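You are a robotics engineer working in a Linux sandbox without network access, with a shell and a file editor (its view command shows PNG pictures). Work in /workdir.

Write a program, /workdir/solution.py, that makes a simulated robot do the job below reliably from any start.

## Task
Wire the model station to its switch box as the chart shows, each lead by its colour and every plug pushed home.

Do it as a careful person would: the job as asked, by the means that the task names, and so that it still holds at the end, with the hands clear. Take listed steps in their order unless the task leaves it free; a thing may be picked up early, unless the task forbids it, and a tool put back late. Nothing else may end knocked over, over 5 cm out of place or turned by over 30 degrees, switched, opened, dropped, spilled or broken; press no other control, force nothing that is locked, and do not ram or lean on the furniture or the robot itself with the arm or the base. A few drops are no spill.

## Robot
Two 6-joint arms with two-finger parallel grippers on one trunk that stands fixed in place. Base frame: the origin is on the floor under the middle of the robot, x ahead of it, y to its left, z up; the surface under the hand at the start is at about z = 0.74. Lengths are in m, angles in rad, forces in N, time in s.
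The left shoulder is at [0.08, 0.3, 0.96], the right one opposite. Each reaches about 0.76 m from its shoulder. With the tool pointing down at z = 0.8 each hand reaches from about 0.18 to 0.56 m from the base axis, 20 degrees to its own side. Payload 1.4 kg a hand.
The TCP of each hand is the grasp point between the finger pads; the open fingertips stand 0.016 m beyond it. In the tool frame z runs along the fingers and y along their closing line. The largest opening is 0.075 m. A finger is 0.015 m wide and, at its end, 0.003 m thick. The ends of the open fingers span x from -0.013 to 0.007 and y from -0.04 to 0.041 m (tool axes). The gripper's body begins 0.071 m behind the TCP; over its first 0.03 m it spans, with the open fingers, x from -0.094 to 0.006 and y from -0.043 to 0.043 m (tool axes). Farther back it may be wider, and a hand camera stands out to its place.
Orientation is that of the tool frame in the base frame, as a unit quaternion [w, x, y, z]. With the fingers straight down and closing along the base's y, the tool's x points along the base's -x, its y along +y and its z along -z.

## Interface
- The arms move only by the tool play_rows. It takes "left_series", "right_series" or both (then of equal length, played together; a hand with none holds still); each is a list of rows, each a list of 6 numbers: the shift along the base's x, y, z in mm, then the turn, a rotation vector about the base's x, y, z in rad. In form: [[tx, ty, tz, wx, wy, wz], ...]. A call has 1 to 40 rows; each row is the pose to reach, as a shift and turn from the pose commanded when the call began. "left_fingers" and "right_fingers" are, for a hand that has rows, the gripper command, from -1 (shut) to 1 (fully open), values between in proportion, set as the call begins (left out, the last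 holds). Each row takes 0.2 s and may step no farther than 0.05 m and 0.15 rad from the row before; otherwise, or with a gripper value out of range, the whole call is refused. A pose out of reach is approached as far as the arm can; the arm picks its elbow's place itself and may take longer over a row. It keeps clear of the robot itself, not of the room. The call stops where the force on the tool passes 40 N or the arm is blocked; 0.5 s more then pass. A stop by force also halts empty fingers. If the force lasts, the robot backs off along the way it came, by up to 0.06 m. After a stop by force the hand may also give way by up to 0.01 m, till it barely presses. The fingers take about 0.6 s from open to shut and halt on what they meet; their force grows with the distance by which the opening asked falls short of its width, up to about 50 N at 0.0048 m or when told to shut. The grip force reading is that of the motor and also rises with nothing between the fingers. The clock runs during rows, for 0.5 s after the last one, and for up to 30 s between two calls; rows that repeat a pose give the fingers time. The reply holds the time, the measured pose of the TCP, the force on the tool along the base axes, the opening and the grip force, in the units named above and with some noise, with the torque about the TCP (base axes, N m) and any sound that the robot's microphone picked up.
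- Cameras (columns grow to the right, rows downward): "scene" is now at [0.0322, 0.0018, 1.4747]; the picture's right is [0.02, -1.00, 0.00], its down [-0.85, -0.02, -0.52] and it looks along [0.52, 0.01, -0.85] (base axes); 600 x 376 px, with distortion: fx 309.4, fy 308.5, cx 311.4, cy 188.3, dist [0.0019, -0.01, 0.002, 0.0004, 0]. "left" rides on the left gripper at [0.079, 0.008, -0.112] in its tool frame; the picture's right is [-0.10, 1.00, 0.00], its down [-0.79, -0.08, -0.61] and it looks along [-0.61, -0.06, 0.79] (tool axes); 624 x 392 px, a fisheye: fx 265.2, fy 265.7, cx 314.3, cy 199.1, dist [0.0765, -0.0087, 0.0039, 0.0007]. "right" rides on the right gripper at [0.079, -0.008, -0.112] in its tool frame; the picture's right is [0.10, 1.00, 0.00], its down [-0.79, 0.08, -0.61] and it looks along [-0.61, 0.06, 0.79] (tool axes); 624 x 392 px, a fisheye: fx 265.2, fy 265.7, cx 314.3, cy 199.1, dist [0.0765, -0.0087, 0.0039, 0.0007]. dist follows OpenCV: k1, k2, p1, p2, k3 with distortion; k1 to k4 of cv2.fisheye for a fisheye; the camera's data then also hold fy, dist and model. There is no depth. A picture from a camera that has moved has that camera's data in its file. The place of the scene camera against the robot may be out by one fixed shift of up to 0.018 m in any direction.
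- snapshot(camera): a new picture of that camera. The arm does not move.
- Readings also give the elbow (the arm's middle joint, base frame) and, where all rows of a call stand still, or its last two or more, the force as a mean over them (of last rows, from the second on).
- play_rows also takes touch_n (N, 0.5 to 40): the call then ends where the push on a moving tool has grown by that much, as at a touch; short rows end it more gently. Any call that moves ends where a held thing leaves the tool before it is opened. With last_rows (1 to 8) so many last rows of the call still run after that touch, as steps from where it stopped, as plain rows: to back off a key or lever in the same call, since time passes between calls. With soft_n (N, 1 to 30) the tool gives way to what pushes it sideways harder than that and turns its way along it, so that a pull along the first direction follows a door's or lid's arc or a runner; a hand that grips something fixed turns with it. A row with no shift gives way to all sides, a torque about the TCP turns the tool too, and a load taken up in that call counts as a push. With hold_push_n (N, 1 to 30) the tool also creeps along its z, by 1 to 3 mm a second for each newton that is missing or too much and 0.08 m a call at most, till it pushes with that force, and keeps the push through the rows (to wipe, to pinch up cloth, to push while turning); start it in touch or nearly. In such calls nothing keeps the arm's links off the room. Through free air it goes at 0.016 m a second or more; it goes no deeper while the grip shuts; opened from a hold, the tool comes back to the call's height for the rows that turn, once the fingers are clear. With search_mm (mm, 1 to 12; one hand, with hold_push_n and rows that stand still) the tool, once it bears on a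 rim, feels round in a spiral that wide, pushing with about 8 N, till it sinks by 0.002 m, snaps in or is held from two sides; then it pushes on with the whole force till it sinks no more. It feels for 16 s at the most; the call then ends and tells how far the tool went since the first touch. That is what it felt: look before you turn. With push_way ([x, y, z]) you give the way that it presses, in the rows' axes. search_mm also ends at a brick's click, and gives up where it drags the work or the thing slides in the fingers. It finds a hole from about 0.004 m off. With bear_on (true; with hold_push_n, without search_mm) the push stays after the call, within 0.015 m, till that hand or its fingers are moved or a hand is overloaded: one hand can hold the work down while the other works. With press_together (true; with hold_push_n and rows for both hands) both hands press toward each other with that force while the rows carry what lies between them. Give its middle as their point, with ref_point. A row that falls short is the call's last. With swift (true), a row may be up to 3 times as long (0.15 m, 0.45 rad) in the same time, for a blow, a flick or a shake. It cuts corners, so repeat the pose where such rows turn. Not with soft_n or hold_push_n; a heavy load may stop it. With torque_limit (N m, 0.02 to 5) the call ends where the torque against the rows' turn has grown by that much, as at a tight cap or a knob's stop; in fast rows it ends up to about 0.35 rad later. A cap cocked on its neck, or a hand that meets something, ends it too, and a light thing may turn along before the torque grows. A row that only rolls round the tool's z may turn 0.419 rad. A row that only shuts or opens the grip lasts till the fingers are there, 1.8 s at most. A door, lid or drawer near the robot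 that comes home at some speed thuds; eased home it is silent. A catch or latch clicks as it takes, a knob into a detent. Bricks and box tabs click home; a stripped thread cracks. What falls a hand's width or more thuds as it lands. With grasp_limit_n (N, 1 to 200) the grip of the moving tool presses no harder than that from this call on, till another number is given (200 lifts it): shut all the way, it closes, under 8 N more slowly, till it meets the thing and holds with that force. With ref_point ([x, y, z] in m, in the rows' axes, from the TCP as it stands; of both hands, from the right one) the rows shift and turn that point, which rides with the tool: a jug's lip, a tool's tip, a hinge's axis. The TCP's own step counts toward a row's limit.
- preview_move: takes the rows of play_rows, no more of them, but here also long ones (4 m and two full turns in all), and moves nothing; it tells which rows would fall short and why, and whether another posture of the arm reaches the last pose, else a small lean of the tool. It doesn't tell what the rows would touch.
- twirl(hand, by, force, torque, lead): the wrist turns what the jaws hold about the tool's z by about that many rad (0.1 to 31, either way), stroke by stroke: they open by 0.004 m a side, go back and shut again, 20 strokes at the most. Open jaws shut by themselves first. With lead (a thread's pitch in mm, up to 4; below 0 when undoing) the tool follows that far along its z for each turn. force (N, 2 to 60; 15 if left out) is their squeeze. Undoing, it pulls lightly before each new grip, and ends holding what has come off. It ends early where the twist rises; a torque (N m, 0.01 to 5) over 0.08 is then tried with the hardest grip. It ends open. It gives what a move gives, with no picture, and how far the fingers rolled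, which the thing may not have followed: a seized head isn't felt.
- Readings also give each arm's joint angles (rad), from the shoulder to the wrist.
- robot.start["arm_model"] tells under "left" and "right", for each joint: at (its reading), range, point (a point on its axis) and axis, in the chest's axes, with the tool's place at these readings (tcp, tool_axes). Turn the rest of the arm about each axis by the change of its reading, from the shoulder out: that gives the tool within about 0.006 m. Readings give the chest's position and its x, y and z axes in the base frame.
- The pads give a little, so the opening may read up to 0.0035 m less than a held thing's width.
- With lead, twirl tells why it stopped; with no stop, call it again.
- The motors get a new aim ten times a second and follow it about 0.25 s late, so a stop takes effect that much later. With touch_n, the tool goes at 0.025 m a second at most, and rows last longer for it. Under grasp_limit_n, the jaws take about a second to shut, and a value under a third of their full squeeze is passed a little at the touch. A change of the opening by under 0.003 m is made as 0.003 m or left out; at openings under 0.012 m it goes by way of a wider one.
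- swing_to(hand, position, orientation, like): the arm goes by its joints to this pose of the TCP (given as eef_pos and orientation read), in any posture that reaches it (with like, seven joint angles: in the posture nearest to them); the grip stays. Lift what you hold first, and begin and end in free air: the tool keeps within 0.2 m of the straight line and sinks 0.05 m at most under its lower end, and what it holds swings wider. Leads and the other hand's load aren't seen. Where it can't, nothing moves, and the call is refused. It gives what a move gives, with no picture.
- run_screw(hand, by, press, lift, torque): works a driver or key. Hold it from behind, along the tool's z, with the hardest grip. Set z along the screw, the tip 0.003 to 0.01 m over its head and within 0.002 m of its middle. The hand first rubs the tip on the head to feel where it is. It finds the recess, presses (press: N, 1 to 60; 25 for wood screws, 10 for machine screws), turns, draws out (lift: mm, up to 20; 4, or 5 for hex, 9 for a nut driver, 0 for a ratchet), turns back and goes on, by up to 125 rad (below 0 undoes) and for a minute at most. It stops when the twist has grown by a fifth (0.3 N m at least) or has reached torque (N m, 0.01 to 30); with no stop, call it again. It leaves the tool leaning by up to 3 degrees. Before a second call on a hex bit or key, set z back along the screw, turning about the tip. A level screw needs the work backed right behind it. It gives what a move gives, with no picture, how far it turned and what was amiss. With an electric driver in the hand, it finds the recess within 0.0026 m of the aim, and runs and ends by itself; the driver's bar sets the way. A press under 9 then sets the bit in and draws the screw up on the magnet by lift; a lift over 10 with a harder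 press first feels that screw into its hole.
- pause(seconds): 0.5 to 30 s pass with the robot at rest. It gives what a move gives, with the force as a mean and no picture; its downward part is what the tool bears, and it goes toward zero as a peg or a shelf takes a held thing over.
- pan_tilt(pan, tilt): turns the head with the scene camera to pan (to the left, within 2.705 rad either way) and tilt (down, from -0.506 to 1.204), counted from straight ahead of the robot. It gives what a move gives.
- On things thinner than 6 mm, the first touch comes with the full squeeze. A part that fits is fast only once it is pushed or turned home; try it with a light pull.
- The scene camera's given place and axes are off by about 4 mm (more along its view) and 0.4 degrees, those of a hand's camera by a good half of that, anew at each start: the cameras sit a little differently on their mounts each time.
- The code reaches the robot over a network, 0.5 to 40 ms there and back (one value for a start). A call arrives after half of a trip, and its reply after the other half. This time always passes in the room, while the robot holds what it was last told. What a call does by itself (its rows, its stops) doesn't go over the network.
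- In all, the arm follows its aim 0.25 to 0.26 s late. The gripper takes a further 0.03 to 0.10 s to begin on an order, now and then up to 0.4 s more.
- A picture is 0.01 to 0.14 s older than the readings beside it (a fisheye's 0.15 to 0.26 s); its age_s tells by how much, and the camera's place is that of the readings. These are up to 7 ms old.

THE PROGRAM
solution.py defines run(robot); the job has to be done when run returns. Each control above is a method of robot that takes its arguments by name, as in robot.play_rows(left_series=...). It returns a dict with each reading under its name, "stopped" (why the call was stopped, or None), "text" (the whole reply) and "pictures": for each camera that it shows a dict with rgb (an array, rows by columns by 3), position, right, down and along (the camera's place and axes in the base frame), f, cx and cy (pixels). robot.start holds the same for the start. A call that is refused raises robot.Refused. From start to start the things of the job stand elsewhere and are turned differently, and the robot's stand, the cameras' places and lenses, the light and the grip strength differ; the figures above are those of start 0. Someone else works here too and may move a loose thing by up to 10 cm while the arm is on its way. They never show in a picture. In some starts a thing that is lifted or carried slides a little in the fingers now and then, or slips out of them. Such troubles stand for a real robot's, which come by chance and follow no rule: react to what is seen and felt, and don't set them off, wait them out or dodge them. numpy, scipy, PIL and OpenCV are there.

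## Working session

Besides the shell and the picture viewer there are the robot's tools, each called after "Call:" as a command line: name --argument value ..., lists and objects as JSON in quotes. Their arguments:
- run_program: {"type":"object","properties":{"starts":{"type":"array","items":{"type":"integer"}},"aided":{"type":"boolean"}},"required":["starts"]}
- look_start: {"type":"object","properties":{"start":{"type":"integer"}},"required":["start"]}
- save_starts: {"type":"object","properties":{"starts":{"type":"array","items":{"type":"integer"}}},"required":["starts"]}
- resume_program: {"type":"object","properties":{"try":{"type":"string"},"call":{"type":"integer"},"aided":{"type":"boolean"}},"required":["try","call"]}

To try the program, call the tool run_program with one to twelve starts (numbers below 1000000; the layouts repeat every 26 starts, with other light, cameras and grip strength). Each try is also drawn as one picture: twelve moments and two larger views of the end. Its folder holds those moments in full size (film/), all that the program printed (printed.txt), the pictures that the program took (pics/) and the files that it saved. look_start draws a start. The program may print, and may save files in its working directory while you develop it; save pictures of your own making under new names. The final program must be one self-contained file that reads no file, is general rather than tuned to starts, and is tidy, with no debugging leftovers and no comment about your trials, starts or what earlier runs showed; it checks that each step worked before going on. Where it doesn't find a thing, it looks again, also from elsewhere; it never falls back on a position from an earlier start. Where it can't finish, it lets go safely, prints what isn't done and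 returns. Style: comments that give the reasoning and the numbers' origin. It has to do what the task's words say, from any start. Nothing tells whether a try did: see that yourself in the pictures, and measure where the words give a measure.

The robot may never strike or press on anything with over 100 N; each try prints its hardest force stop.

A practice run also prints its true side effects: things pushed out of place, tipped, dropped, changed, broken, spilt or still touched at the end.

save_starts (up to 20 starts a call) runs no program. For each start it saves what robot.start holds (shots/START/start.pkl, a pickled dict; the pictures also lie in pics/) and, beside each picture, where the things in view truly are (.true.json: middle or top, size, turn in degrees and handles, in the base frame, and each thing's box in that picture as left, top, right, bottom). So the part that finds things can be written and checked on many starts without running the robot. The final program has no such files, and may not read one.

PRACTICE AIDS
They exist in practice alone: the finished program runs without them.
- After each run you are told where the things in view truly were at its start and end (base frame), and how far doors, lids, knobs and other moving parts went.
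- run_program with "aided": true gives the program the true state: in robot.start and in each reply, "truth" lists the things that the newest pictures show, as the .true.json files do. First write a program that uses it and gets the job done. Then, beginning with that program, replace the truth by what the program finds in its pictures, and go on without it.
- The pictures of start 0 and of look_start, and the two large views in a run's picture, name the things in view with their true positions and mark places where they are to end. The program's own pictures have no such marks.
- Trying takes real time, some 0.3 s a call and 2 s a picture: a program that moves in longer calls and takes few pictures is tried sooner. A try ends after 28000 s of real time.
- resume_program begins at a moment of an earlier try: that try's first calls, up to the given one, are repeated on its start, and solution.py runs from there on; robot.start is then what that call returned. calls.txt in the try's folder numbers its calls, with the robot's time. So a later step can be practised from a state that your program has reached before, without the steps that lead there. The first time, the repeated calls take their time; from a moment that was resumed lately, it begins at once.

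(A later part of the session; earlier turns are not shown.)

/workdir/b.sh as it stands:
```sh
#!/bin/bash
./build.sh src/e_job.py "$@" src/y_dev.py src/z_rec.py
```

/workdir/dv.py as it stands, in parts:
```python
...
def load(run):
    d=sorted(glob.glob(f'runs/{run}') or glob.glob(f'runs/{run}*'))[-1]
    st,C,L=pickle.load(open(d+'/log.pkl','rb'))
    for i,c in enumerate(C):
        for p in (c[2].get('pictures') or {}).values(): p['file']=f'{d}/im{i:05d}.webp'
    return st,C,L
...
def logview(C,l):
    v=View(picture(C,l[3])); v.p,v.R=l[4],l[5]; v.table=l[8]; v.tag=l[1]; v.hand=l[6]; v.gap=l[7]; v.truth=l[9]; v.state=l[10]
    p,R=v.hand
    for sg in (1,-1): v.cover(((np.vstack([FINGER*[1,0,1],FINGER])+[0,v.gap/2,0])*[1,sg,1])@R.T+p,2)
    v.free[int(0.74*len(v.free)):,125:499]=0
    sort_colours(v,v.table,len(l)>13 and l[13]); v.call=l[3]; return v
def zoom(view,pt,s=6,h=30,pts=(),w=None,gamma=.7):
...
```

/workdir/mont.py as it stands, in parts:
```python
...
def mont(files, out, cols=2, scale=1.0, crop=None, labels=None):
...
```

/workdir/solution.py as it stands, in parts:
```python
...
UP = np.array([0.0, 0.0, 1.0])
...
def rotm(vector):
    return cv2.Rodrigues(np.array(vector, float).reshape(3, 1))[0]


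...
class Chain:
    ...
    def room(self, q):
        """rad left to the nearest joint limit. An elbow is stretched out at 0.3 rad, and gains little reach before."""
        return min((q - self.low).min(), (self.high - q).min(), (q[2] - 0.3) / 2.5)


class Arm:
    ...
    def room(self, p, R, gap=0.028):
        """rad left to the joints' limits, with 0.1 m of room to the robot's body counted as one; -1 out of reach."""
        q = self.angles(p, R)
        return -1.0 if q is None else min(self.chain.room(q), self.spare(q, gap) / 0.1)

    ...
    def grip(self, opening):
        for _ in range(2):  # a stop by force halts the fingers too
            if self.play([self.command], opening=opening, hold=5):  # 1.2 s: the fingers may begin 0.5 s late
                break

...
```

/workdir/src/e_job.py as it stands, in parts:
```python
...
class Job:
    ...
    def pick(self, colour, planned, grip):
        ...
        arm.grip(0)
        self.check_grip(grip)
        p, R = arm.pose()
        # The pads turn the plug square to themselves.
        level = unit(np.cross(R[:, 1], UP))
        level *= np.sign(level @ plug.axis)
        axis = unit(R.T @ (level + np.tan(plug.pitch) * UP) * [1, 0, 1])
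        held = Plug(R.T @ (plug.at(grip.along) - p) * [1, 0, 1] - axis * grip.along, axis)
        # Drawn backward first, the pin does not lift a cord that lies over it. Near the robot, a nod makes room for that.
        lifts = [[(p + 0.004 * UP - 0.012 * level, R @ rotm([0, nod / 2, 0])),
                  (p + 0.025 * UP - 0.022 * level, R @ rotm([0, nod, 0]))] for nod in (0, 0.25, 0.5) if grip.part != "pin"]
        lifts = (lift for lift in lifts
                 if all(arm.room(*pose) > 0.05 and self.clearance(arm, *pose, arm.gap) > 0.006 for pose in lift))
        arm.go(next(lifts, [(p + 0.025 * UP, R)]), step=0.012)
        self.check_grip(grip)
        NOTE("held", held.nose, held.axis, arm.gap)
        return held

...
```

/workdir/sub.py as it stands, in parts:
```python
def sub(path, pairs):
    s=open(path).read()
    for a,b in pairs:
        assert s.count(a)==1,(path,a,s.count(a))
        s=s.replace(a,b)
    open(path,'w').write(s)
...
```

```bash
cd /workdir && cat b.sh src/y_dev.py src/z_rec.py | head -120; python - <<'E'
from sub import sub
sub('src/e_job.py',[('''        # Drawn backward first, the pin does not lift a cord that lies over it. Near the robot, a nod makes room for that.
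        lifts = [[(p + 0.004 * UP - 0.012 * level, R @ rotm([0, nod / 2, 0])),
                  (p + 0.025 * UP - 0.022 * level, R @ rotm([0, nod, 0]))] for nod in (0, 0.25, 0.5) if grip.part != "pin"]
''','''        # Drawn backward first, the pin does not lift a cord that lies over it. Near the robot, a nod makes the room.
        lifts = [[(p + 0.004 * UP - 0.012 * level, R @ rotm([0, nod / 2, 0])),
                  (p + 0.025 * UP - 0.022 * level, R @ rotm([0, nod, 0]))]
                 for nod in (0, 0.25, 0.5) if grip.part != "pin"]
''')])
E
python final.py | tail -3; awk 'length>120' solution.py; cp solution.py final_v12.py; rm -rf src_v12; cp -r src src_v12
```

```text
#!/bin/bash
./build.sh src/e_job.py "$@" src/y_dev.py src/z_rec.py


LOG = []
def TRACE(arm, q):
    LOG.append(("move", arm.side, q.copy(), arm.q.copy(), len(arm.robot.calls) - 1))
    r = arm.reply
    if r["stopped"] or "out of reach" in r["text"]:
        print("STOP", len(arm.robot.calls), [l for l in r["text"].split("\n") if "stopped" in l or "reach" in l])
def SEEN(job, arm, v):
    v.call = len(job.robot.calls) - 1
    LOG.append(("view", "", arm.side, v.call, v.p, v.R, arm.pose(), arm.gap, job.tints[arm], job.robot.last.get("truth"), job.rig.state, v.tracked, getattr(v, "fit", None), job.sun))
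def HELD(job, arm, v, colour, held, tag):
    LOG.append(("held", tag, colour, v.call, held.nose.copy(), held.axis.copy()))
def NOTE(*a):
    def f(x):
        if isinstance(x, (float, np.floating)): return "%.4g" % x
        if isinstance(x, (list, tuple)): return "(" + " ".join(f(y) for y in x) + ")"
        if isinstance(x, np.ndarray): return "[" + " ".join(("%.4f" if np.abs(x).max() < 1.001 else "%.1f") % y for y in x) + "]"
        return str(x)
    print(len(_REC[0].calls), *[f(x) for x in a], flush=True)
def _truth(job, colour):
    return [(np.array(t["centre"]), t["tilt"]) for t in job.robot.last.get("truth") or [] if colour + " plug" in t["name"]] or ""
Job.truth = _truth
_REC = []


import pickle as _pk, traceback as _tb
np.set_printoptions(precision=4, suppress=True, linewidth=200)
CAP = 2400
class _Cap(BaseException): pass
class _Rec:
    def __init__(s, robot):
        s.robot, s.calls, s.start, s.Refused, s.n, s.last = robot, [], robot.start, robot.Refused, 0, robot.start
    def __getattr__(s, name):
        def call(**k):
            r = getattr(s.robot, name)(**k)
            d = dict(r)
            if d.get("pictures"):
                for c, p in d["pictures"].items():
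                    cv2.imwrite(f"im{len(s.calls):05d}.webp", np.asarray(p["rgb"], np.uint8)[..., ::-1], [cv2.IMWRITE_WEBP_QUALITY, 101])
                d["pictures"] = {c: {**p, "rgb": None} for c, p in d["pictures"].items()}
            s.calls.append((name, k, d))
            if name == 'snapshot': s.last = r
            if (r.get("time_s") or 0) > CAP: raise _Cap()
            return r
        return call
_run = run
def run(robot):
    rec = _Rec(robot); _REC.append(rec)
    import sys, io
    out, sys.stdout = sys.stdout, open("dev.txt", "w")
    try:
        _run(rec)
    except _Cap:
        print("!CAP")
    except Exception:
        print(_tb.format_exc()); raise
    finally:
        sys.stdout.close(); sys.stdout = out
        print("".join(l for l in open("dev.txt") if l.startswith("!"))[-120:])
        _pk.dump((dict(robot.start), rec.calls, globals().get("LOG")), open("log.pkl", "wb"))
2069 solution.py
1943:        print(f"{describe(place)}: {setback}" if place else setback)
2065:        print("Not done: " + "; ".join(missing) if missing else "All plugs are home.")
```

```bash
cd /workdir && ./b.sh 2>&1 | tail -3
```

```text
(no output)
```

Call:
run_program --starts '[200,1009,1044,1033,199]'

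```text
start 200: the program ran to its end; ended at 2402 s after 1599 calls; force stops 0; side effects: none; picture: runs/037_start200/film.png
truly, at the start (base frame, m): red lead middle [0.296, 0.158, 0.743]; red plug middle [0.269, 0.069, 0.746], turned 169.0 degrees; red plug middle [0.309, 0.066, 0.746], turned 1.0 degrees; yellow lead middle [0.374, 0.224, 0.743]; yellow plug middle [0.347, 0.135, 0.746], turned 0.0 degrees; yellow plug middle [0.387, 0.132, 0.746], turned 157.0 degrees; green lead middle [0.496, 0.159, 0.743]; green plug middle [0.43, 0.096, 0.746], turned 139.0 degrees; green plug middle [0.463, 0.074, 0.746], turned 140.0 degrees; blue lead middle [0.643, 0.216, 0.743]; blue plug middle [0.629, 0.124, 0.746], turned 7.0 degrees; blue plug middle [0.669, 0.127, 0.746], turned 32.0 degrees; orange lead middle [0.317, -0.465, 0.743]; orange plug middle [0.294, -0.376, 0.746], turned 10.0 degrees; orange plug middle [0.335, -0.374, 0.746], turned 12.0 degrees; black lead middle [0.332, -0.53, 0.744]
truly, at the end (base frame, m): red lead middle [0.351, 0.008, 0.784]; red plug middle [0.359, -0.024, 0.758], turned 94.0 degrees; red plug middle [0.464, -0.026, 0.798], turned 155.0 degrees; yellow lead middle [0.339, 0.006, 0.783]; yellow plug middle [0.359, -0.066, 0.758], turned 93.0 degrees; yellow plug middle [0.464, 0.036, 0.798], turned 94.0 degrees; green lead middle [0.374, -0.143, 0.776]; green plug middle [0.359, -0.108, 0.758], turned 92.0 degrees; green plug middle [0.464, -0.212, 0.798], turned 92.0 degrees; blue lead middle [0.34, -0.093, 0.764]; blue plug middle [0.359, -0.15, 0.758], turned 90.0 degrees; blue plug middle [0.464, -0.088, 0.798], turned 99.0 degrees; orange lead middle [0.347, -0.278, 0.766]; orange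 plug middle [0.359, -0.192, 0.758], turned -89.0 degrees; orange plug middle [0.464, -0.336, 0.798], turned 90.0 degrees; black lead middle [0.301, -0.326, 0.744]
s
!1551 black1: the fingers do not hold the plug by its pin (0.0 m)
!1583 black1: a finger has landed on something
!CAP

start 1009: the program ran to its end; ended at 1571 s after 1184 calls; force stops 0; side effects: none; picture: runs/037_start1009/film.png
truly, at the start (base frame, m): red lead middle [0.43, 0.482, 0.743]; red plug middle [0.369, 0.412, 0.746], turned 148.0 degrees; red plug middle [0.404, 0.393, 0.746], turned 152.0 degrees; yellow lead middle [0.489, 0.489, 0.743]; yellow plug middle [0.461, 0.402, 0.746], turned -15.0 degrees; yellow plug middle [0.5, 0.396, 0.746], turned 17.0 degrees; green lead middle [0.456, 0.396, 0.743]; green plug middle [0.42, 0.311, 0.746], turned 11.0 degrees; green plug middle [0.459, 0.304, 0.746], turned 158.0 degrees; blue lead middle [0.624, 0.515, 0.743]; orange lead middle [0.419, -0.193, 0.743]; orange plug middle [0.399, -0.104, 0.746], turned 10.0 degrees; orange plug middle [0.439, -0.103, 0.746], turned 5.0 degrees; black lead middle [0.49, -0.259, 0.743]; black plug middle [0.449, -0.177, 0.746], turned -168.0 degrees; black plug middle [0.487, -0.167, 0.746], turned -172.0 degrees
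truly, at the end (base frame, m): red lead middle [0.442, 0.251, 0.764]; red plug middle [0.459, 0.226, 0.758], turned 90.0 degrees; red plug middle [0.564, 0.224, 0.798], turned -92.0 degrees; yellow lead middle [0.449, 0.246, 0.785]; yellow plug middle [0.564, 0.286, 0.798], turned 88.0 degrees; yellow plug middle [0.459, 0.184, 0.758], turned 90.0 degrees; green lead middle [0.46, 0.107, 0.772]; green plug middle [0.564, 0.038, 0.798], turned -88.0 degrees; green plug middle [0.459, 0.142, 0.758], turned 90.0 degrees; blue lead middle [0.442, 0.16, 0.763]; blue plug middle [0.459, 0.1, 0.758], turned 90.0 degrees; blue plug middle [0.564, 0.162, 0.798], turned 98.0 degrees; orange lead middle [0.445, -0.034, 0.766]; orange plug middle [0.459, 0.058, 0.758], turned -81.0 degrees; orange plug middle [0.564, -0.086, 0.798], turned 86.0 degrees; black lead middle [0.464, 0.025, 0.772]
!461 black1: the pin does not find the hole
!seated 14 unsure set() missing set() 20 1184

start 1044: the program ran to its end; ended at 1127 s after 825 calls; force stops 0; side effects: none; picture: runs/037_start1044/film.png
truly, at the start (base frame, m): red lead middle [0.398, 0.241, 0.743]; red plug middle [0.345, 0.166, 0.746], turned 150.0 degrees; red plug middle [0.381, 0.15, 0.746], turned -15.0 degrees; yellow lead middle [0.319, 0.346, 0.743]; yellow plug middle [0.339, 0.255, 0.746], turned 29.0 degrees; yellow plug middle [0.373, 0.272, 0.746], turned -162.0 degrees; green lead middle [0.48, 0.35, 0.743]; green plug middle [0.476, 0.258, 0.746], turned -177.0 degrees; green plug middle [0.515, 0.265, 0.746], turned -176.0 degrees; blue lead middle [0.578, 0.38, 0.743]; blue plug middle [0.589, 0.289, 0.746], turned 23.0 degrees; blue plug middle [0.626, 0.302, 0.746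], turned 47.0 degrees; orange lead middle [0.328, -0.325, 0.743]; orange plug middle [0.309, -0.235, 0.746], turned 7.0 degrees; orange plug middle [0.349, -0.235, 0.746], turned 7.0 degrees; black lead middle [0.435, -0.339, 0.743]
truly, at the end (base frame, m): red lead middle [0.396, 0.157, 0.77]; red plug middle [0.409, 0.126, 0.758], turned 90.0 degrees; red plug middle [0.514, 0.124, 0.798], turned 132.0 degrees; yellow lead middle [0.389, 0.158, 0.771]; yellow plug middle [0.409, 0.084, 0.758], turned 92.0 degrees; yellow plug middle [0.514, 0.186, 0.798], turned 93.0 degrees; green lead middle [0.424, 0.022, 0.777]; green plug middle [0.409, 0.042, 0.758], turned 91.0 degrees; green plug middle [0.514, -0.062, 0.798], turned -90.0 degrees; blue lead middle [0.392, 0.061, 0.765]; blue plug middle [0.409, 0.0, 0.758], turned 91.0 degrees; blue plug middle [0.514, 0.062, 0.798], turned 89.0 degrees; orange lead middle [0.393, -0.134, 0.767]; orange plug middle [0.409, -0.042, 0.758], turned -87.0 degrees; orange plug middle [0.514, -0.186, 0.798], turned -91.0 degrees; black lead middle [0.415, -0.077, 0.773]
!165 black0: the plug is not where it was
!seated 14 unsure set() missing set() 14 825

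start 1033: the program ran to its end; ended at 1615 s after 1075 calls; force stops 1, the hardest at 40 N; side effects: none; picture: runs/037_start1033/film.png
truly, at the start (base frame, m): red lead middle [0.243, 0.25, 0.743]; red plug middle [0.195, 0.171, 0.746], turned 155.0 degrees; red plug middle [0.233, 0.158, 0.746], turned -13.0 degrees; yellow lead middle [0.36, 0.377, 0.743]; yellow plug middle [0.306, 0.302, 0.746], turned -10.0 degrees; yellow plug middle [0.343, 0.286, 0.746], turned 166.0 degrees; green lead middle [0.335, 0.287, 0.743]; green plug middle [0.286, 0.21, 0.746], turned 148.0 degrees; green plug middle [0.323, 0.196, 0.746], turned 103.0 degrees; blue lead middle [0.448, 0.36, 0.743]; blue plug middle [0.441, 0.268, 0.746], turned 12.0 degrees; blue plug middle [0.48, 0.273, 0.746], turned 36.0 degrees; orange lead middle [0.26, -0.505, 0.743]; orange plug middle [0.236, -0.416, 0.746], turned 10.0 degrees; orange plug middle [0.276, -0.414, 0.746], turned 10.0 degrees; black lead middle [0.362, -0.427, 0.743]
truly, at the end (base frame, m): red lead middle [0.306, 0.112, 0.762]; red plug middle [0.414, 0.074, 0.798], turned 88.0 degrees; red plug middle [0.309, 0.076, 0.758], turned -93.0 degrees; yellow lead middle [0.291, 0.109, 0.762]; yellow plug middle [0.309, 0.034, 0.758], turned 91.0 degrees; yellow plug middle [0.414, 0.136, 0.798], turned -99.0 degrees; green lead middle [0.308, -0.036, 0.771]; green plug middle [0.309, -0.008, 0.758], turned -90.0 degrees; green plug middle [0.414, -0.112, 0.798], turned 90.0 degrees; blue lead middle [0.291, 0.009, 0.765]; blue plug middle [0.309, -0.05, 0.758], turned -91.0 degrees; blue plug middle [0.414, 0.012, 0.798], turned 80.0 degrees; orange lead middle [0.3, -0.166, 0.778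]; orange plug middle [0.414, -0.236, 0.798], turned 90.0 degrees; orange plug middle [0.309, -0.092, 0.758], turned -88.0 degrees; black lead middle [0.325, -0.134, 0.777]
!seated 14 unsure set() missing set() 17 1075

start 199: the program ran to its end; ended at 1230 s after 914 calls; force stops 2, the hardest at 40 N; side effects: none; picture: runs/037_start199/film.png
truly, at the start (base frame, m): red lead middle [0.322, 0.331, 0.743]; red plug middle [0.315, 0.239, 0.746], turned -179.0 degrees; red plug middle [0.355, 0.245, 0.746], turned 12.0 degrees; yellow lead middle [0.337, 0.21, 0.745]; yellow plug middle [0.282, 0.133, 0.746], turned -14.0 degrees; yellow plug middle [0.321, 0.123, 0.746], turned -14.0 degrees; green lead middle [0.423, 0.286, 0.743]; green plug middle [0.399, 0.197, 0.746], turned 171.0 degrees; green plug middle [0.439, 0.195, 0.746], turned 171.0 degrees; blue lead middle [0.619, 0.366, 0.743]; blue plug middle [0.63, 0.274, 0.746], turned 23.0 degrees; blue plug middle [0.668, 0.287, 0.746], turned 47.0 degrees; orange lead middle [0.35, -0.421, 0.744]; orange plug middle [0.286, -0.354, 0.746], turned 33.0 degrees; orange plug middle [0.321, -0.334, 0.746], turned 31.0 degrees; black lead middle [0.4, -0.395, 0.743]
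truly, at the end (base frame, m): red lead middle [0.416, 0.1, 0.797]; red plug middle [0.409, 0.076, 0.758], turned -96.0 degrees; red plug middle [0.514, 0.074, 0.798], turned -91.0 degrees; yellow lead middle [0.391, 0.105, 0.788]; yellow plug middle [0.409, 0.034, 0.758], turned 94.0 degrees; yellow plug middle [0.514, 0.136, 0.798], turned -90.0 degrees; green lead middle [0.4, -0.078, 0.777]; green plug middle [0.409, -0.008, 0.758], turned -100.0 degrees; green plug middle [0.514, -0.112, 0.798], turned 90.0 degrees; blue lead middle [0.39, 0.008, 0.765]; blue plug middle [0.409, -0.05, 0.758], turned 80.0 degrees; blue plug middle [0.514, 0.012, 0.798], turned -5.0 degrees; orange lead middle [0.395, -0.185, 0.766]; orange plug middle [0.409, -0.092, 0.758], turned -89.0 degrees; orange plug middle [0.514, -0.236, 0.798], turned 88.0 degrees; black lead middle [0.412, -0.123, 0.77]
s caught
!613 yellow1: the cord is caught
!782 green1: the arm was stopped
!seated 14 unsure set() missing set() 15 914
```

```bash
cd /workdir; grep -E '^!|grip \(black|cal ' runs/037_start200/dev.txt | cut -c1-210; echo; grep -E '^!' runs/037_start199/dev.txt; echo; grep -E '^!' runs/037_start1033/dev.txt; echo;  grep -E '^!' runs/037_start1009/dev.txt
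```

```text
6 cal left 1 True (17 17 0.2434)
8 cal left 2 True (12 12 0.3077)
10 cal left 3 True (11 11 0.3103)
12 cal left 4 True (14 14 0.3351)
14 cal left 4 True None
16 cal left 4 True None
18 cal left 5 True (17 17 0.254)
20 cal left 6 True (13 13 0.2785)
23 cal right 0 True (16 16 0.2325)
25 cal right 0 True (13 13 0.3395)
27 cal right 0 True (12 12 0.3403)
29 cal right 0 True (7 8 0.6294)
31 cal right 0 True None
33 cal right 0 True None
35 cal right 1 True (15 16 0.2391)
37 cal right 2 True (13 13 0.3099)
39 cal right 3 True (13 13 0.2383)
41 cal right 4 True (13 13 0.4412)
43 cal right 4 True None
45 cal right 4 True None
47 cal right 5 True (16 16 0.3232)
49 cal right 6 True (13 13 0.2946)
!75 purple0: the plug is not where it was
!147 purple0: the fingers do not hold the plug by its body (0.0014 m)
304 grip (black 0) black right body 0.008 [15.0 0.0 0.0] True [0.3483 -0.4392 0.7460] 30 (0 0 0 0 0 0 99 99) hoist
!361 black1: the plug cannot be reached
371 grip (black 1) black right body 0.008 [35.0 0.0 0.0] True [0.3817 -0.4379 0.7459] -47 (0 0 0 1 0 0 7 99) 
!388 black1: the fingers do not hold the plug by its body (0.0 m)
411 grip (black 1) black right body 0.008 [35.0 0.0 0.0] True [0.3780 -0.4428 0.7459] -46 (0 0 0 0 0 0 99 99) 
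!420 black1: a finger has landed on something
431 grip (black 1) black right body 0.008 [35.0 0.0 0.0] True [0.3772 -0.4409 0.7460] -48 (0 0 1 1 0 0 6 99) 
!448 black1: the fingers do not hold the plug by its body (0.0 m)
!460 black1: the plug cannot be reached
468 grip (black 1) black right pin 0.008 [0.0000 0.0000 0.0000] False [0.3757 -0.4422 0.7459] -47 (0 0 0 0 0 0 5 99) 
!480 black1: the fingers do not hold the plug by its pin (0.0 m)
!484 black1: the plug cannot be reached
!503 orange0: the arm was stopped
!633 orange1: the plug is not where it was
!636 orange1: the plug is not where it was
!1047 green1: the fingers do not hold the plug by its body (0.0 m)
!1244 green1: the pin does not find the hole
1462 grip (black 1) black right body 0.008 [31.0 -10.0 -10.0] True [0.1807 -0.4726 0.7460] -92 (4 4 0 0 12 12 12 12) 
!1472 black1: a finger has landed on something
!1493 black1: the plug cannot be reached
!1494 black1: the arm was stopped
1502 grip (black 1) black right tail 0.008 [0.0000 0.0000 0.0000] False [0.3780 -0.4409 0.7460] -46 (0 0 0 0 0 0 5 7) 
!1506 black1: the plug is not where it was
1534 grip (black 1) black right tail 0.008 [0.0 0.0 -180.0] False [0.3754 -0.4294 0.7460] 136 (12 12 9 12 6 7 99 99) 
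!1537 black1: the plug is not where it was
1537 grip (black 1) black right body 0.008 [35.0 0.0 -180.0] False [0.3378 -0.4054 0.7460] 158 (0 0 1 2 12 12 12 12) 
!1539 black1: the plug is not where it was
1539 grip (black 1) black right pin 0.008 [0.0000 0.0000 0.0000] False [0.3922 -0.4340 0.7460] -36 (12 12 7 10 12 12 12 99) 
!1551 black1: the fingers do not hold the plug by its pin (0.0 m)
1573 grip (black 1) black right pin 0.008 [0.0 -10.0 0.0] False [0.1809 -0.4740 0.7460] -91 (6 6 1 1 12 12 12 12) 
!1583 black1: a finger has landed on something
!CAP

!609 yellow1: the cord is caught
!613 yellow1: the cord is caught
!782 green1: the arm was stopped
!seated 14 unsure set() missing set() 15 914

!seated 14 unsure set() missing set() 17 1075

!461 black1: the pin does not find the hole
!seated 14 unsure set() missing set() 20 1184
```

View /workdir/runs/037_start200/film.png

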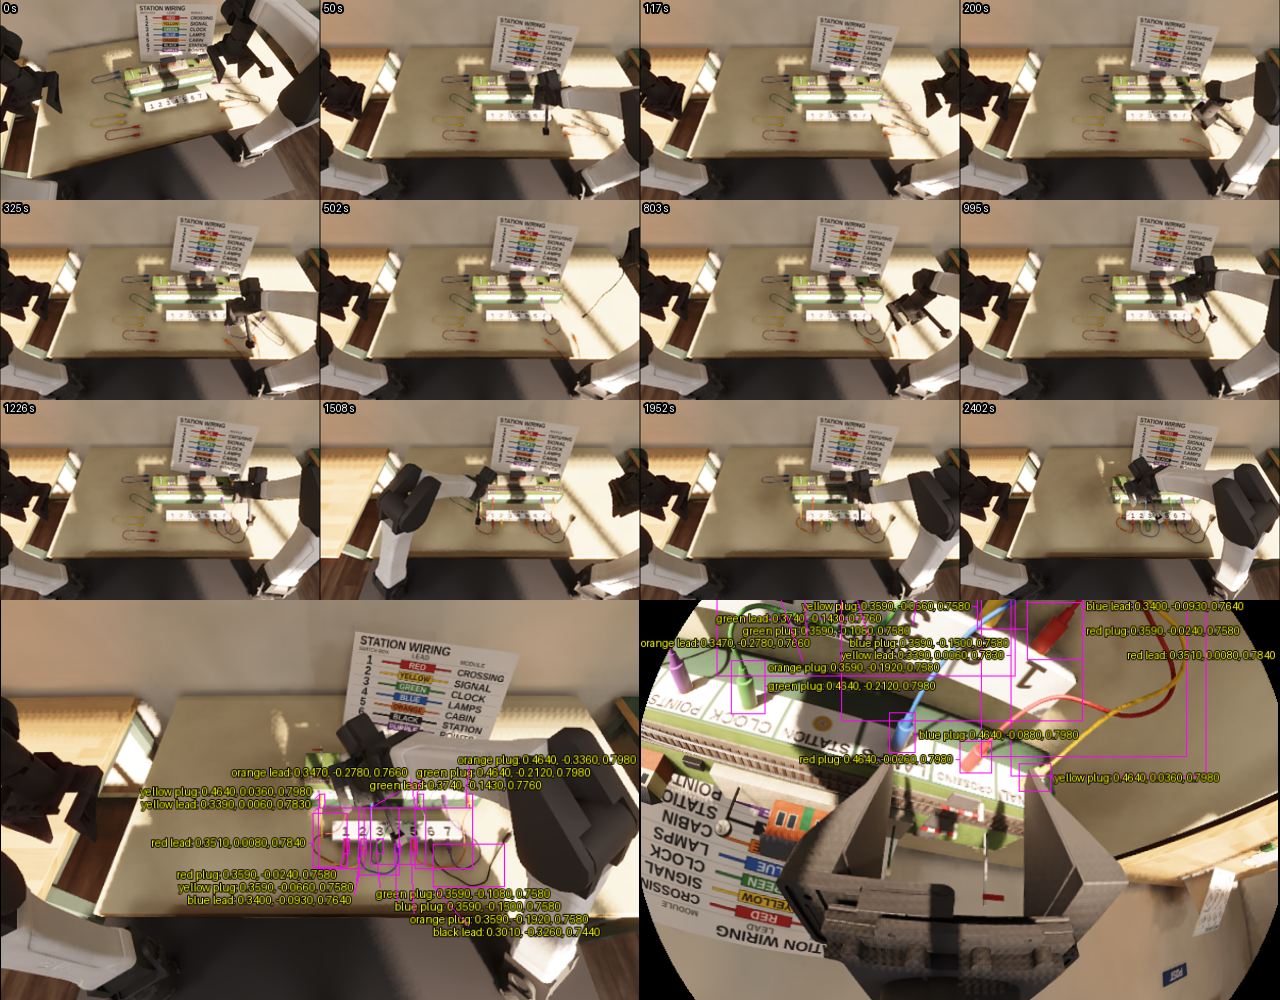

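```bash
cd /workdir && awk '$1>=355 && $1<=482 || /^!(3|4)/' runs/037_start200/dev.txt | grep -vE 'spot (red|yellow|green|blue|orange|purple)' | cut -c1-220; cat dv.py | head -70
```

```text
355 push 11 16 [13.8 0.2 -0.1] [-12.6 -0.6 0.8] : snap 
357 eased [13.6 1.1 0.1] 0.0108 : snap 8.3
361 spot black (([0.3620 -0.2371 0.7460] 93 0.7 -1 9.4) ([0.3735 -0.4331 0.7461] 146 0.47 7 0))
361 options ((black 99))
!361 black1: the plug cannot be reached
363 spot black (([0.3840 -0.4374 0.7460] -46 0.44 7 0) ([0.1850 -0.4656 0.7460] -98 0.47 -1 0.3))
365 spot black (([0.3850 -0.4357 0.7460] -41 0.48 7 0))
367 spot black (([0.1814 -0.4841 0.7460] -93 0.5 7 0) ([0.3372 -0.3581 0.7460] -161 0.45 -1 0))
369 spot black (([0.3334 -0.3573 0.7460] -146 0.49 -1 0) ([0.3844 -0.4356 0.7459] -40 0.58 7 0))
371 spot black (([0.3817 -0.4379 0.7459] -47 0.87 7 0))
371 options ((black -0.3))
371 grip (black 1) black right body 0.008 [35.0 0.0 0.0] True [0.3817 -0.4379 0.7459] -47 (0 0 0 1 0 0 7 99) 
373 hover [0.3917 -0.4278 0.7459] [0.8505 -0.5259 0.0004] 0.5659
375 plug [0.4005 -0.4332 0.7380] [-36.9 -17.2] -11.58 0.6403 
382 down [-0.4 -0.0 5.7] [-4.1 1.3 12.9]
!388 black1: the fingers do not hold the plug by its body (0.0 m)
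393 spot black (([0.3783 -0.4431 0.7460] -49 0.54 8 0) ([0.1880 -0.2113 0.7460] 93 0.43 -1 0.1))
395 spot black (([0.3764 -0.4429 0.7460] -45 0.52 8 0))
397 spot black (([0.3780 -0.4428 0.7459] -46 0.65 8 0))
399 spot black ()
401 spot black (([0.3771 -0.4408 0.7460] -48 0.91 -1 0))
403 spot black ()
405 spot black ()
407 spot black ()
409 spot black ()
411 inspect black 1 [0.0 2.0] 0.01302 True
411 options ((black 4.4))
411 grip (black 1) black right body 0.008 [35.0 0.0 0.0] True [0.3780 -0.4428 0.7459] -46 (0 0 0 0 0 0 99 99) 
413 hover [0.3866 -0.4329 0.7460] [0.8401 -0.5425 0.0005] 0.4588
415 plug [0.3920 -0.4353 0.7415] [-36.2 -16.9] -7.942 0.6308 
420 down [0.2 -0.4 15.2] [-2.3 1.7 14.7]
!420 black1: a finger has landed on something
423 spot black (([0.1846 -0.4508 0.7460] -96 0.44 -1 0) ([0.3773 -0.4409 0.7460] -48 0.52 9 0))
425 spot black (([0.3819 -0.4410 0.7460] -40 0.48 9 0))
427 spot black (([0.1810 -0.4796 0.7460] -95 0.55 9 2.7) ([0.3353 -0.3585 0.7460] -163 0.42 -1 0))
429 spot black (([0.3323 -0.3573 0.7460] -151 0.46 -1 0) ([0.3795 -0.4382 0.7459] -40 0.5 9 0))
431 spot black (([0.3772 -0.4409 0.7460] -48 0.88 9 0))
431 options ((black 7.7))
431 grip (black 1) black right body 0.008 [35.0 0.0 0.0] True [0.3772 -0.4409 0.7460] -48 (0 0 1 1 0 0 6 99) 
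433 hover [0.3866 -0.4324 0.7460] [0.8526 -0.5225 0.0012] 0.5548
435 plug [0.3938 -0.4358 0.7402] [-36.0 -17.1] -9.298 0.6277 
442 down [4.0 1.6 4.8] [0.1 2.5 12.5]
!448 black1: the fingers do not hold the plug by its body (0.0 m)
452 spot black (([0.3672 -0.4369 0.7460] 147 0.46 10 0))
454 spot black (([0.3611 -0.2365 0.7460] 95 0.59 -1 10.3) ([0.3743 -0.4435 0.7460] -45 0.48 10 0))
456 spot black (([0.1806 -0.4766 0.7460] -94 0.41 10 0) ([0.3770 -0.4436 0.7459] -44 0.64 10 0))
458 spot black (([0.3767 -0.4426 0.7460] -47 0.95 -1 0))
460 spot black (([0.6295 -0.3687 0.7460] -144 0.63 -1 0.1))
460 options ((black 99.9))
!460 black1: the plug cannot be reached
462 spot black (([0.1847 -0.4455 0.7460] -96 0.43 -1 0))
464 spot black (([0.3793 -0.4426 0.7459] -40 0.5 10 0) ([0.1831 -0.4594 0.7460] -95 0.43 -1 1.6))
466 spot black (([0.1814 -0.4800 0.7460] -93 0.5 10 3.5) ([0.3351 -0.3590 0.7460] -163 0.42 -1 0))
468 spot black (([0.3757 -0.4422 0.7459] -47 0.82 10 0))
468 options ((black 10.3))
468 grip (black 1) black right pin 0.008 [0.0000 0.0000 0.0000] False [0.3757 -0.4422 0.7459] -47 (0 0 0 0 0 0 5 99) 
470 hover [0.3903 -0.4358 0.7459] [0.8198 -0.5727 0.0015] 0.6274
472 plug [0.3902 -0.4345 0.7474] [-33.9 -19.9] -3.298 0.4618 
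479 down [0.4 -0.4 4.4] [-2.9 1.5 5.6]
!480 black1: the fingers do not hold the plug by its pin (0.0 m)
!484 black1: the plug cannot be reached
import pickle,time,sys,json,glob
from mont import *
for f in ('a_geom','b_arm','c_rig','d_plug','e_job'): exec(open(f'src/{f}.py').read())
exec(open('devlib.py').read())
np.set_printoptions(precision=4,suppress=True,linewidth=200)
def load(run):
    d=sorted(glob.glob(f'runs/{run}') or glob.glob(f'runs/{run}*'))[-1]
    st,C,L=pickle.load(open(d+'/log.pkl','rb'))
    for i,c in enumerate(C):
        for p in (c[2].get('pictures') or {}).values(): p['file']=f'{d}/im{i:05d}.webp'
    return st,C,L
def picture(C,i):
    (c,p),=C[i][2]['pictures'].items()
    return {**p,'rgb':cv2.imread(p['file'])[...,::-1] if p['rgb'] is None else cv2.imdecode(p['rgb'],1)}
def logview(C,l):
    v=View(picture(C,l[3])); v.p,v.R=l[4],l[5]; v.table=l[8]; v.tag=l[1]; v.hand=l[6]; v.gap=l[7]; v.truth=l[9]; v.state=l[10]
    p,R=v.hand
    for sg in (1,-1): v.cover(((np.vstack([FINGER*[1,0,1],FINGER])+[0,v.gap/2,0])*[1,sg,1])@R.T+p,2)
    v.free[int(0.74*len(v.free)):,125:499]=0
    sort_colours(v,v.table,len(l)>13 and l[13]); v.call=l[3]; return v
def zoom(view,pt,s=6,h=30,pts=(),w=None,gamma=.7):
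    w=w or h
    c=np.round(view.project(pt)).astype(int)-[w,h]
    im=cv2.copyMakeBorder((255*(view.rgb[...,::-1]/255)**gamma).astype(np.uint8),400,400,400,400,0)
    c=np.clip(c,-390,[600,380])
    im=cv2.resize(im[c[1]+400:c[1]+400+2*h,c[0]+400:c[0]+400+2*w],None,fx=s,fy=s,interpolation=cv2.INTER_CUBIC)
    for e in pts: cv2.circle(im,tuple(np.round((view.project(e)-c+.5)*s-.5).astype(int)),2,(0,255,255),-1)
    return im[::-1,::-1].copy() if view.fisheye else im

COLOURS=['red','yellow','green','blue','orange','black','purple']
def colour_map(v,c): return v.maps[c]
def false(v):
    pal={'red':(255,0,0),'yellow':(255,255,0),'green':(0,200,0),'blue':(0,60,255),'orange':(255,128,0),'purple':(200,0,255),'black':(0,0,0)}
    out=np.full(v.rgb.shape,200.,np.float32)
    for c,p in pal.items(): out+=v.maps[c][...,None]*(np.array(p)-out)
    return out
def job_at(run,call=1e9):
    st,C,L=load(run)
    g=globals(); exec(open('src/e_job.py').read(),g); g.setdefault('NOTE',lambda *a:None)
    class R_: start=st
    j=g['Job'](R_); j.rig=Rig(j.arms); j.rig.state=[l for l in L if l[0]=='view' and l[3]<=call][-1][10]
    return j,C,L
def replay(run,call):
    """job with litter and loose plugs as at that call"""
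    import re
    j,C,L=job_at(run,call)
    for s in open(sorted(glob.glob(f'runs/{run}'))[-1]+'/dev.txt'):
        m=re.match(r'(\d+) (grip \((\w+) (\d)\)|eased)',s)
        if m and int(m[1])<=call:
            if m[3]: pl=(m[3],int(m[4]))
            else: j.seated.add(pl)
    import os
    f=f'/tmp/rp_{run}_{call}.pkl'
    if os.path.exists(f):
        j.litter,j.loose,j.handled=pickle.load(open(f,'rb')); return j,C,L
    for l in L:
        if l[0]=='view' and l[3]<=call and l[7]>.06:
            v=logview(C,l); j.overlook=lambda *a,**k:v
            d=v.hand[1]@np.array([-np.sin(rad(15)),0,np.cos(rad(15))]); j.handled+=1
            j.survey(v.p+d*(LYING-v.p[2])/d[2])
    del j.overlook
    pickle.dump((j.litter,j.loose,j.handled),open(f,'wb'))
    return j,C,L
def NOTE(*a): pass
```

```bash
cd /workdir && cat mont.py; cat > t140.py <<'E'
from dv import *
st,C,L=load('037_start200')
ims=[]
for call in (362,368,370,372,374,412,414,469):
    l=[l for l in L if l[0]=='view' and l[3]==call][0]
    v=logview(C,l)
    pt=np.array([0.386,-0.435,0.746])
    h=40 if l[7]>.06 else 60
    s=240//(2*h)*1
    a=zoom(v,pt,s=s,h=h,gamma=1)
    rgb=v.rgb
    v.rgb=np.dstack([v.maps['black'],v.maybe['black'],v.maybe['black']])*255
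    b=zoom(v,pt,s=s,h=h,gamma=1)
    print(call,l[11],l[12],v.p)
    ims.append(np.vstack([a,b]))
cv2.imwrite('v/a.png',np.vstack([np.hstack(ims[:4]),np.hstack(ims[4:])]))
E
python t140.py
```

```text
import sys, cv2, numpy as np
def mont(files, out, cols=2, scale=1.0, crop=None, labels=None):
    ims=[]
    for i,f in enumerate(files):
        im=cv2.imread(f) if isinstance(f,str) else f
        if crop: im=im[crop[1]:crop[3],crop[0]:crop[2]]
        if scale!=1: im=cv2.resize(im,None,fx=scale,fy=scale,interpolation=cv2.INTER_CUBIC if scale>1 else cv2.INTER_AREA)
        im=im.copy()
        if labels: cv2.putText(im,str(labels[i]),(3,14),0,0.5,(0,255,255),1)
        ims.append(im)
    h=max(i.shape[0] for i in ims); w=max(i.shape[1] for i in ims)
    rows=(len(ims)+cols-1)//cols
    M=np.zeros((rows*h,cols*w,3),np.uint8)
    for k,im in enumerate(ims):
        M[k//cols*h:k//cols*h+im.shape[0],k%cols*w:k%cols*w+im.shape[1]]=im
    cv2.imwrite(out,M)
362 False None [ 0.356  -0.5168  0.9771]
368 False None [ 0.4827 -0.5806  0.9627]
370 True (8, 8, 0.24007720635415758) [ 0.2191 -0.4143  0.9797]
372 False None [ 0.2839 -0.3405  0.8959]
374 False (6, 7, 0.649886006741551) [ 0.2702 -0.3629  0.8289]
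412 False None [ 0.2769 -0.3484  0.8951]
414 False None [ 0.2662 -0.3636  0.83  ]
469 True (8, 8, 0.22777378495422385) [ 0.3295 -0.4032  0.9609]
```

View /workdir/v/a.png

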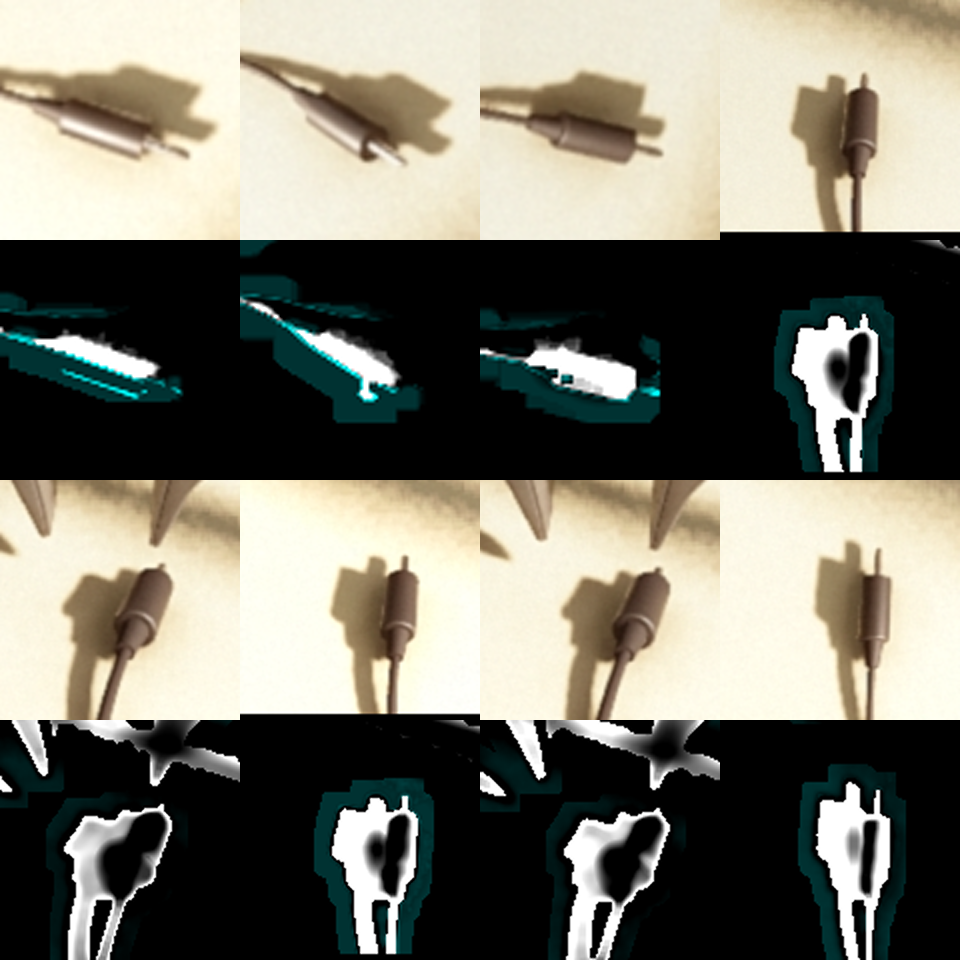

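```bash
cd /workdir && cat > t141.py <<'E'
from dv import *
st,C,L=load('037_start200')
ims=[]
for call in (362,368,370,372,374,412,414,469):
    l=[l for l in L if l[0]=='view' and l[3]==call][0]
    v=logview(C,l)
    print(call,l[8])
    if call in (370,372,374,469): ims.append(v.rgb[::-1,::-1,::-1].astype(np.uint8))
mont(ims,'v/a.png',2)
print([(l[3],l[2][0],*l[8].round().astype(int).tolist()) for l in L if l[0]=='view' and l[3]<700])
E
python t141.py
```

```text
362 [142.6699 126.4844  94.9619]
368 [139.125  123.4062  93.4404]
370 [138.7949 123.7812  94.4062]
372 [176.6367 177.1367 136.293 ]
374 [169.0195 178.9463 139.3125]
412 [190.4346 193.1357 148.937 ]
414 [168.1113 176.1362 137.8779]
469 [178.1562 179.4512 140.5   ]
[(50, 'r', 130, 113, 84), (52, 'r', 142, 123, 92), (54, 'r', 141, 123, 93), (56, 'r', 137, 123, 91), (58, 'r', 136, 119, 89), (60, 'r', 148, 130, 98), (62, 'r', 120, 104, 75), (65, 'l', 123, 104, 75), (67, 'l', 150, 127, 94), (69, 'l', 145, 122, 90), (71, 'l', 132, 111, 81), (74, 'r', 164, 153, 120), (76, 'r', 140, 120, 91), (78, 'r', 119, 99, 73), (95, 'r', 137, 117, 91), (103, 'r', 152, 132, 99), (105, 'r', 148, 130, 98), (107, 'r', 146, 127, 96), (109, 'r', 152, 133, 100), (124, 'r', 152, 131, 99), (132, 'r', 142, 124, 93), (134, 'r', 153, 135, 102), (136, 'r', 144, 127, 94), (138, 'r', 151, 132, 100), (150, 'r', 139, 123, 92), (152, 'r', 148, 130, 101), (154, 'r', 163, 143, 111), (170, 'r', 143, 125, 95), (179, 'r', 147, 132, 98), (181, 'r', 139, 122, 92), (183, 'r', 149, 131, 99), (208, 'r', 141, 123, 92), (214, 'r', 136, 119, 89), (220, 'r', 134, 117, 88), (236, 'r', 147, 137, 104), (238, 'r', 143, 126, 95), (240, 'r', 179, 179, 139), (242, 'r', 167, 152, 118), (262, 'r', 160, 162, 134), (268, 'r', 160, 174, 138), (274, 'r', 154, 167, 133), (303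, 'r', 140, 122, 92), (305, 'r', 136, 119, 89), (307, 'r', 142, 124, 94), (334, 'r', 149, 130, 97), (340, 'r', 138, 121, 90), (346, 'r', 127, 111, 83), (360, 'r', 136, 119, 89), (362, 'r', 143, 126, 95), (364, 'r', 135, 120, 90), (366, 'r', 136, 118, 89), (368, 'r', 139, 123, 93), (370, 'r', 139, 124, 94), (372, 'r', 177, 177, 136), (374, 'r', 169, 179, 139), (392, 'r', 152, 133, 100), (394, 'r', 143, 126, 95), (396, 'r', 151, 132, 98), (398, 'r', 132, 119, 88), (400, 'r', 135, 117, 88), (402, 'r', 139, 121, 90), (404, 'r', 137, 121, 92), (406, 'r', 121, 104, 76), (408, 'r', 119, 102, 75), (410, 'r', 136, 119, 88), (412, 'r', 190, 193, 149), (414, 'r', 168, 176, 138), (422, 'r', 145, 127, 95), (424, 'r', 139, 125, 93), (426, 'r', 150, 130, 98), (428, 'r', 139, 124, 94), (430, 'r', 137, 122, 93), (432, 'r', 184, 185, 143), (434, 'r', 171, 180, 141), (451, 'r', 141, 123, 92), (453, 'r', 146, 129, 97), (455, 'r', 138, 120, 89), (457, 'r', 139, 121, 91), (459, 'r', 141, 127, 95), (461, 'r', 136, 119, 90), (463, 'r', 135, 121, 90), (465, 'r', 136, 117, 89), (467, 'r', 150, 133, 102), (469, 'r', 178, 179, 140), (471, 'r', 149, 156, 119), (483, 'r', 142, 125, 94), (485, 'r', 129, 112, 83), (487, 'r', 135, 118, 89), (489, 'r', 141, 127, 99), (508, 'r', 141, 125, 95), (518, 'r', 138, 120, 90), (520, 'r', 139, 120, 91), (522, 'r', 141, 126, 96), (524, 'r', 142, 124, 93), (526, 'r', 152, 132, 100), (553, 'r', 131, 113, 84), (559, 'r', 140, 121, 90), (565, 'r', 135, 117, 87), (604, 'r', 138, 121, 90), (606, 'r', 136, 119, 89), (608, 'r', 139, 124, 92), (610, 'r', 149, 130, 97), (612, 'r', 137, 118, 88), (614, 'r', 145, 127, 95), (616, 'r', 141, 124, 94), (618, 'r', 123, 106, 77), (620, 'r', 120, 103, 75), (623, 'l', 138, 116, 85), (625, 'l', 135, 112, 83), (628, 'r', 141, 123, 92),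 (630, 'r', 142, 124, 92), (632, 'r', 150, 156, 128), (635, 'r', 166, 168, 136), (637, 'r', 144, 129, 96), (639, 'r', 140, 122, 91), (653, 'r', 132, 116, 90), (661, 'r', 143, 124, 93), (663, 'r', 129, 115, 86), (665, 'r', 138, 121, 92), (667, 'r', 136, 118, 88), (669, 'r', 122, 104, 78), (671, 'r', 139, 123, 93), (673, 'r', 138, 119, 91), (675, 'r', 126, 109, 80), (677, 'r', 125, 107, 77), (680, 'l', 129, 108, 78), (682, 'l', 130, 106, 77), (685, 'r', 148, 129, 96), (687, 'r', 140, 129, 100), (689, 'r', 152, 137, 109)]
```

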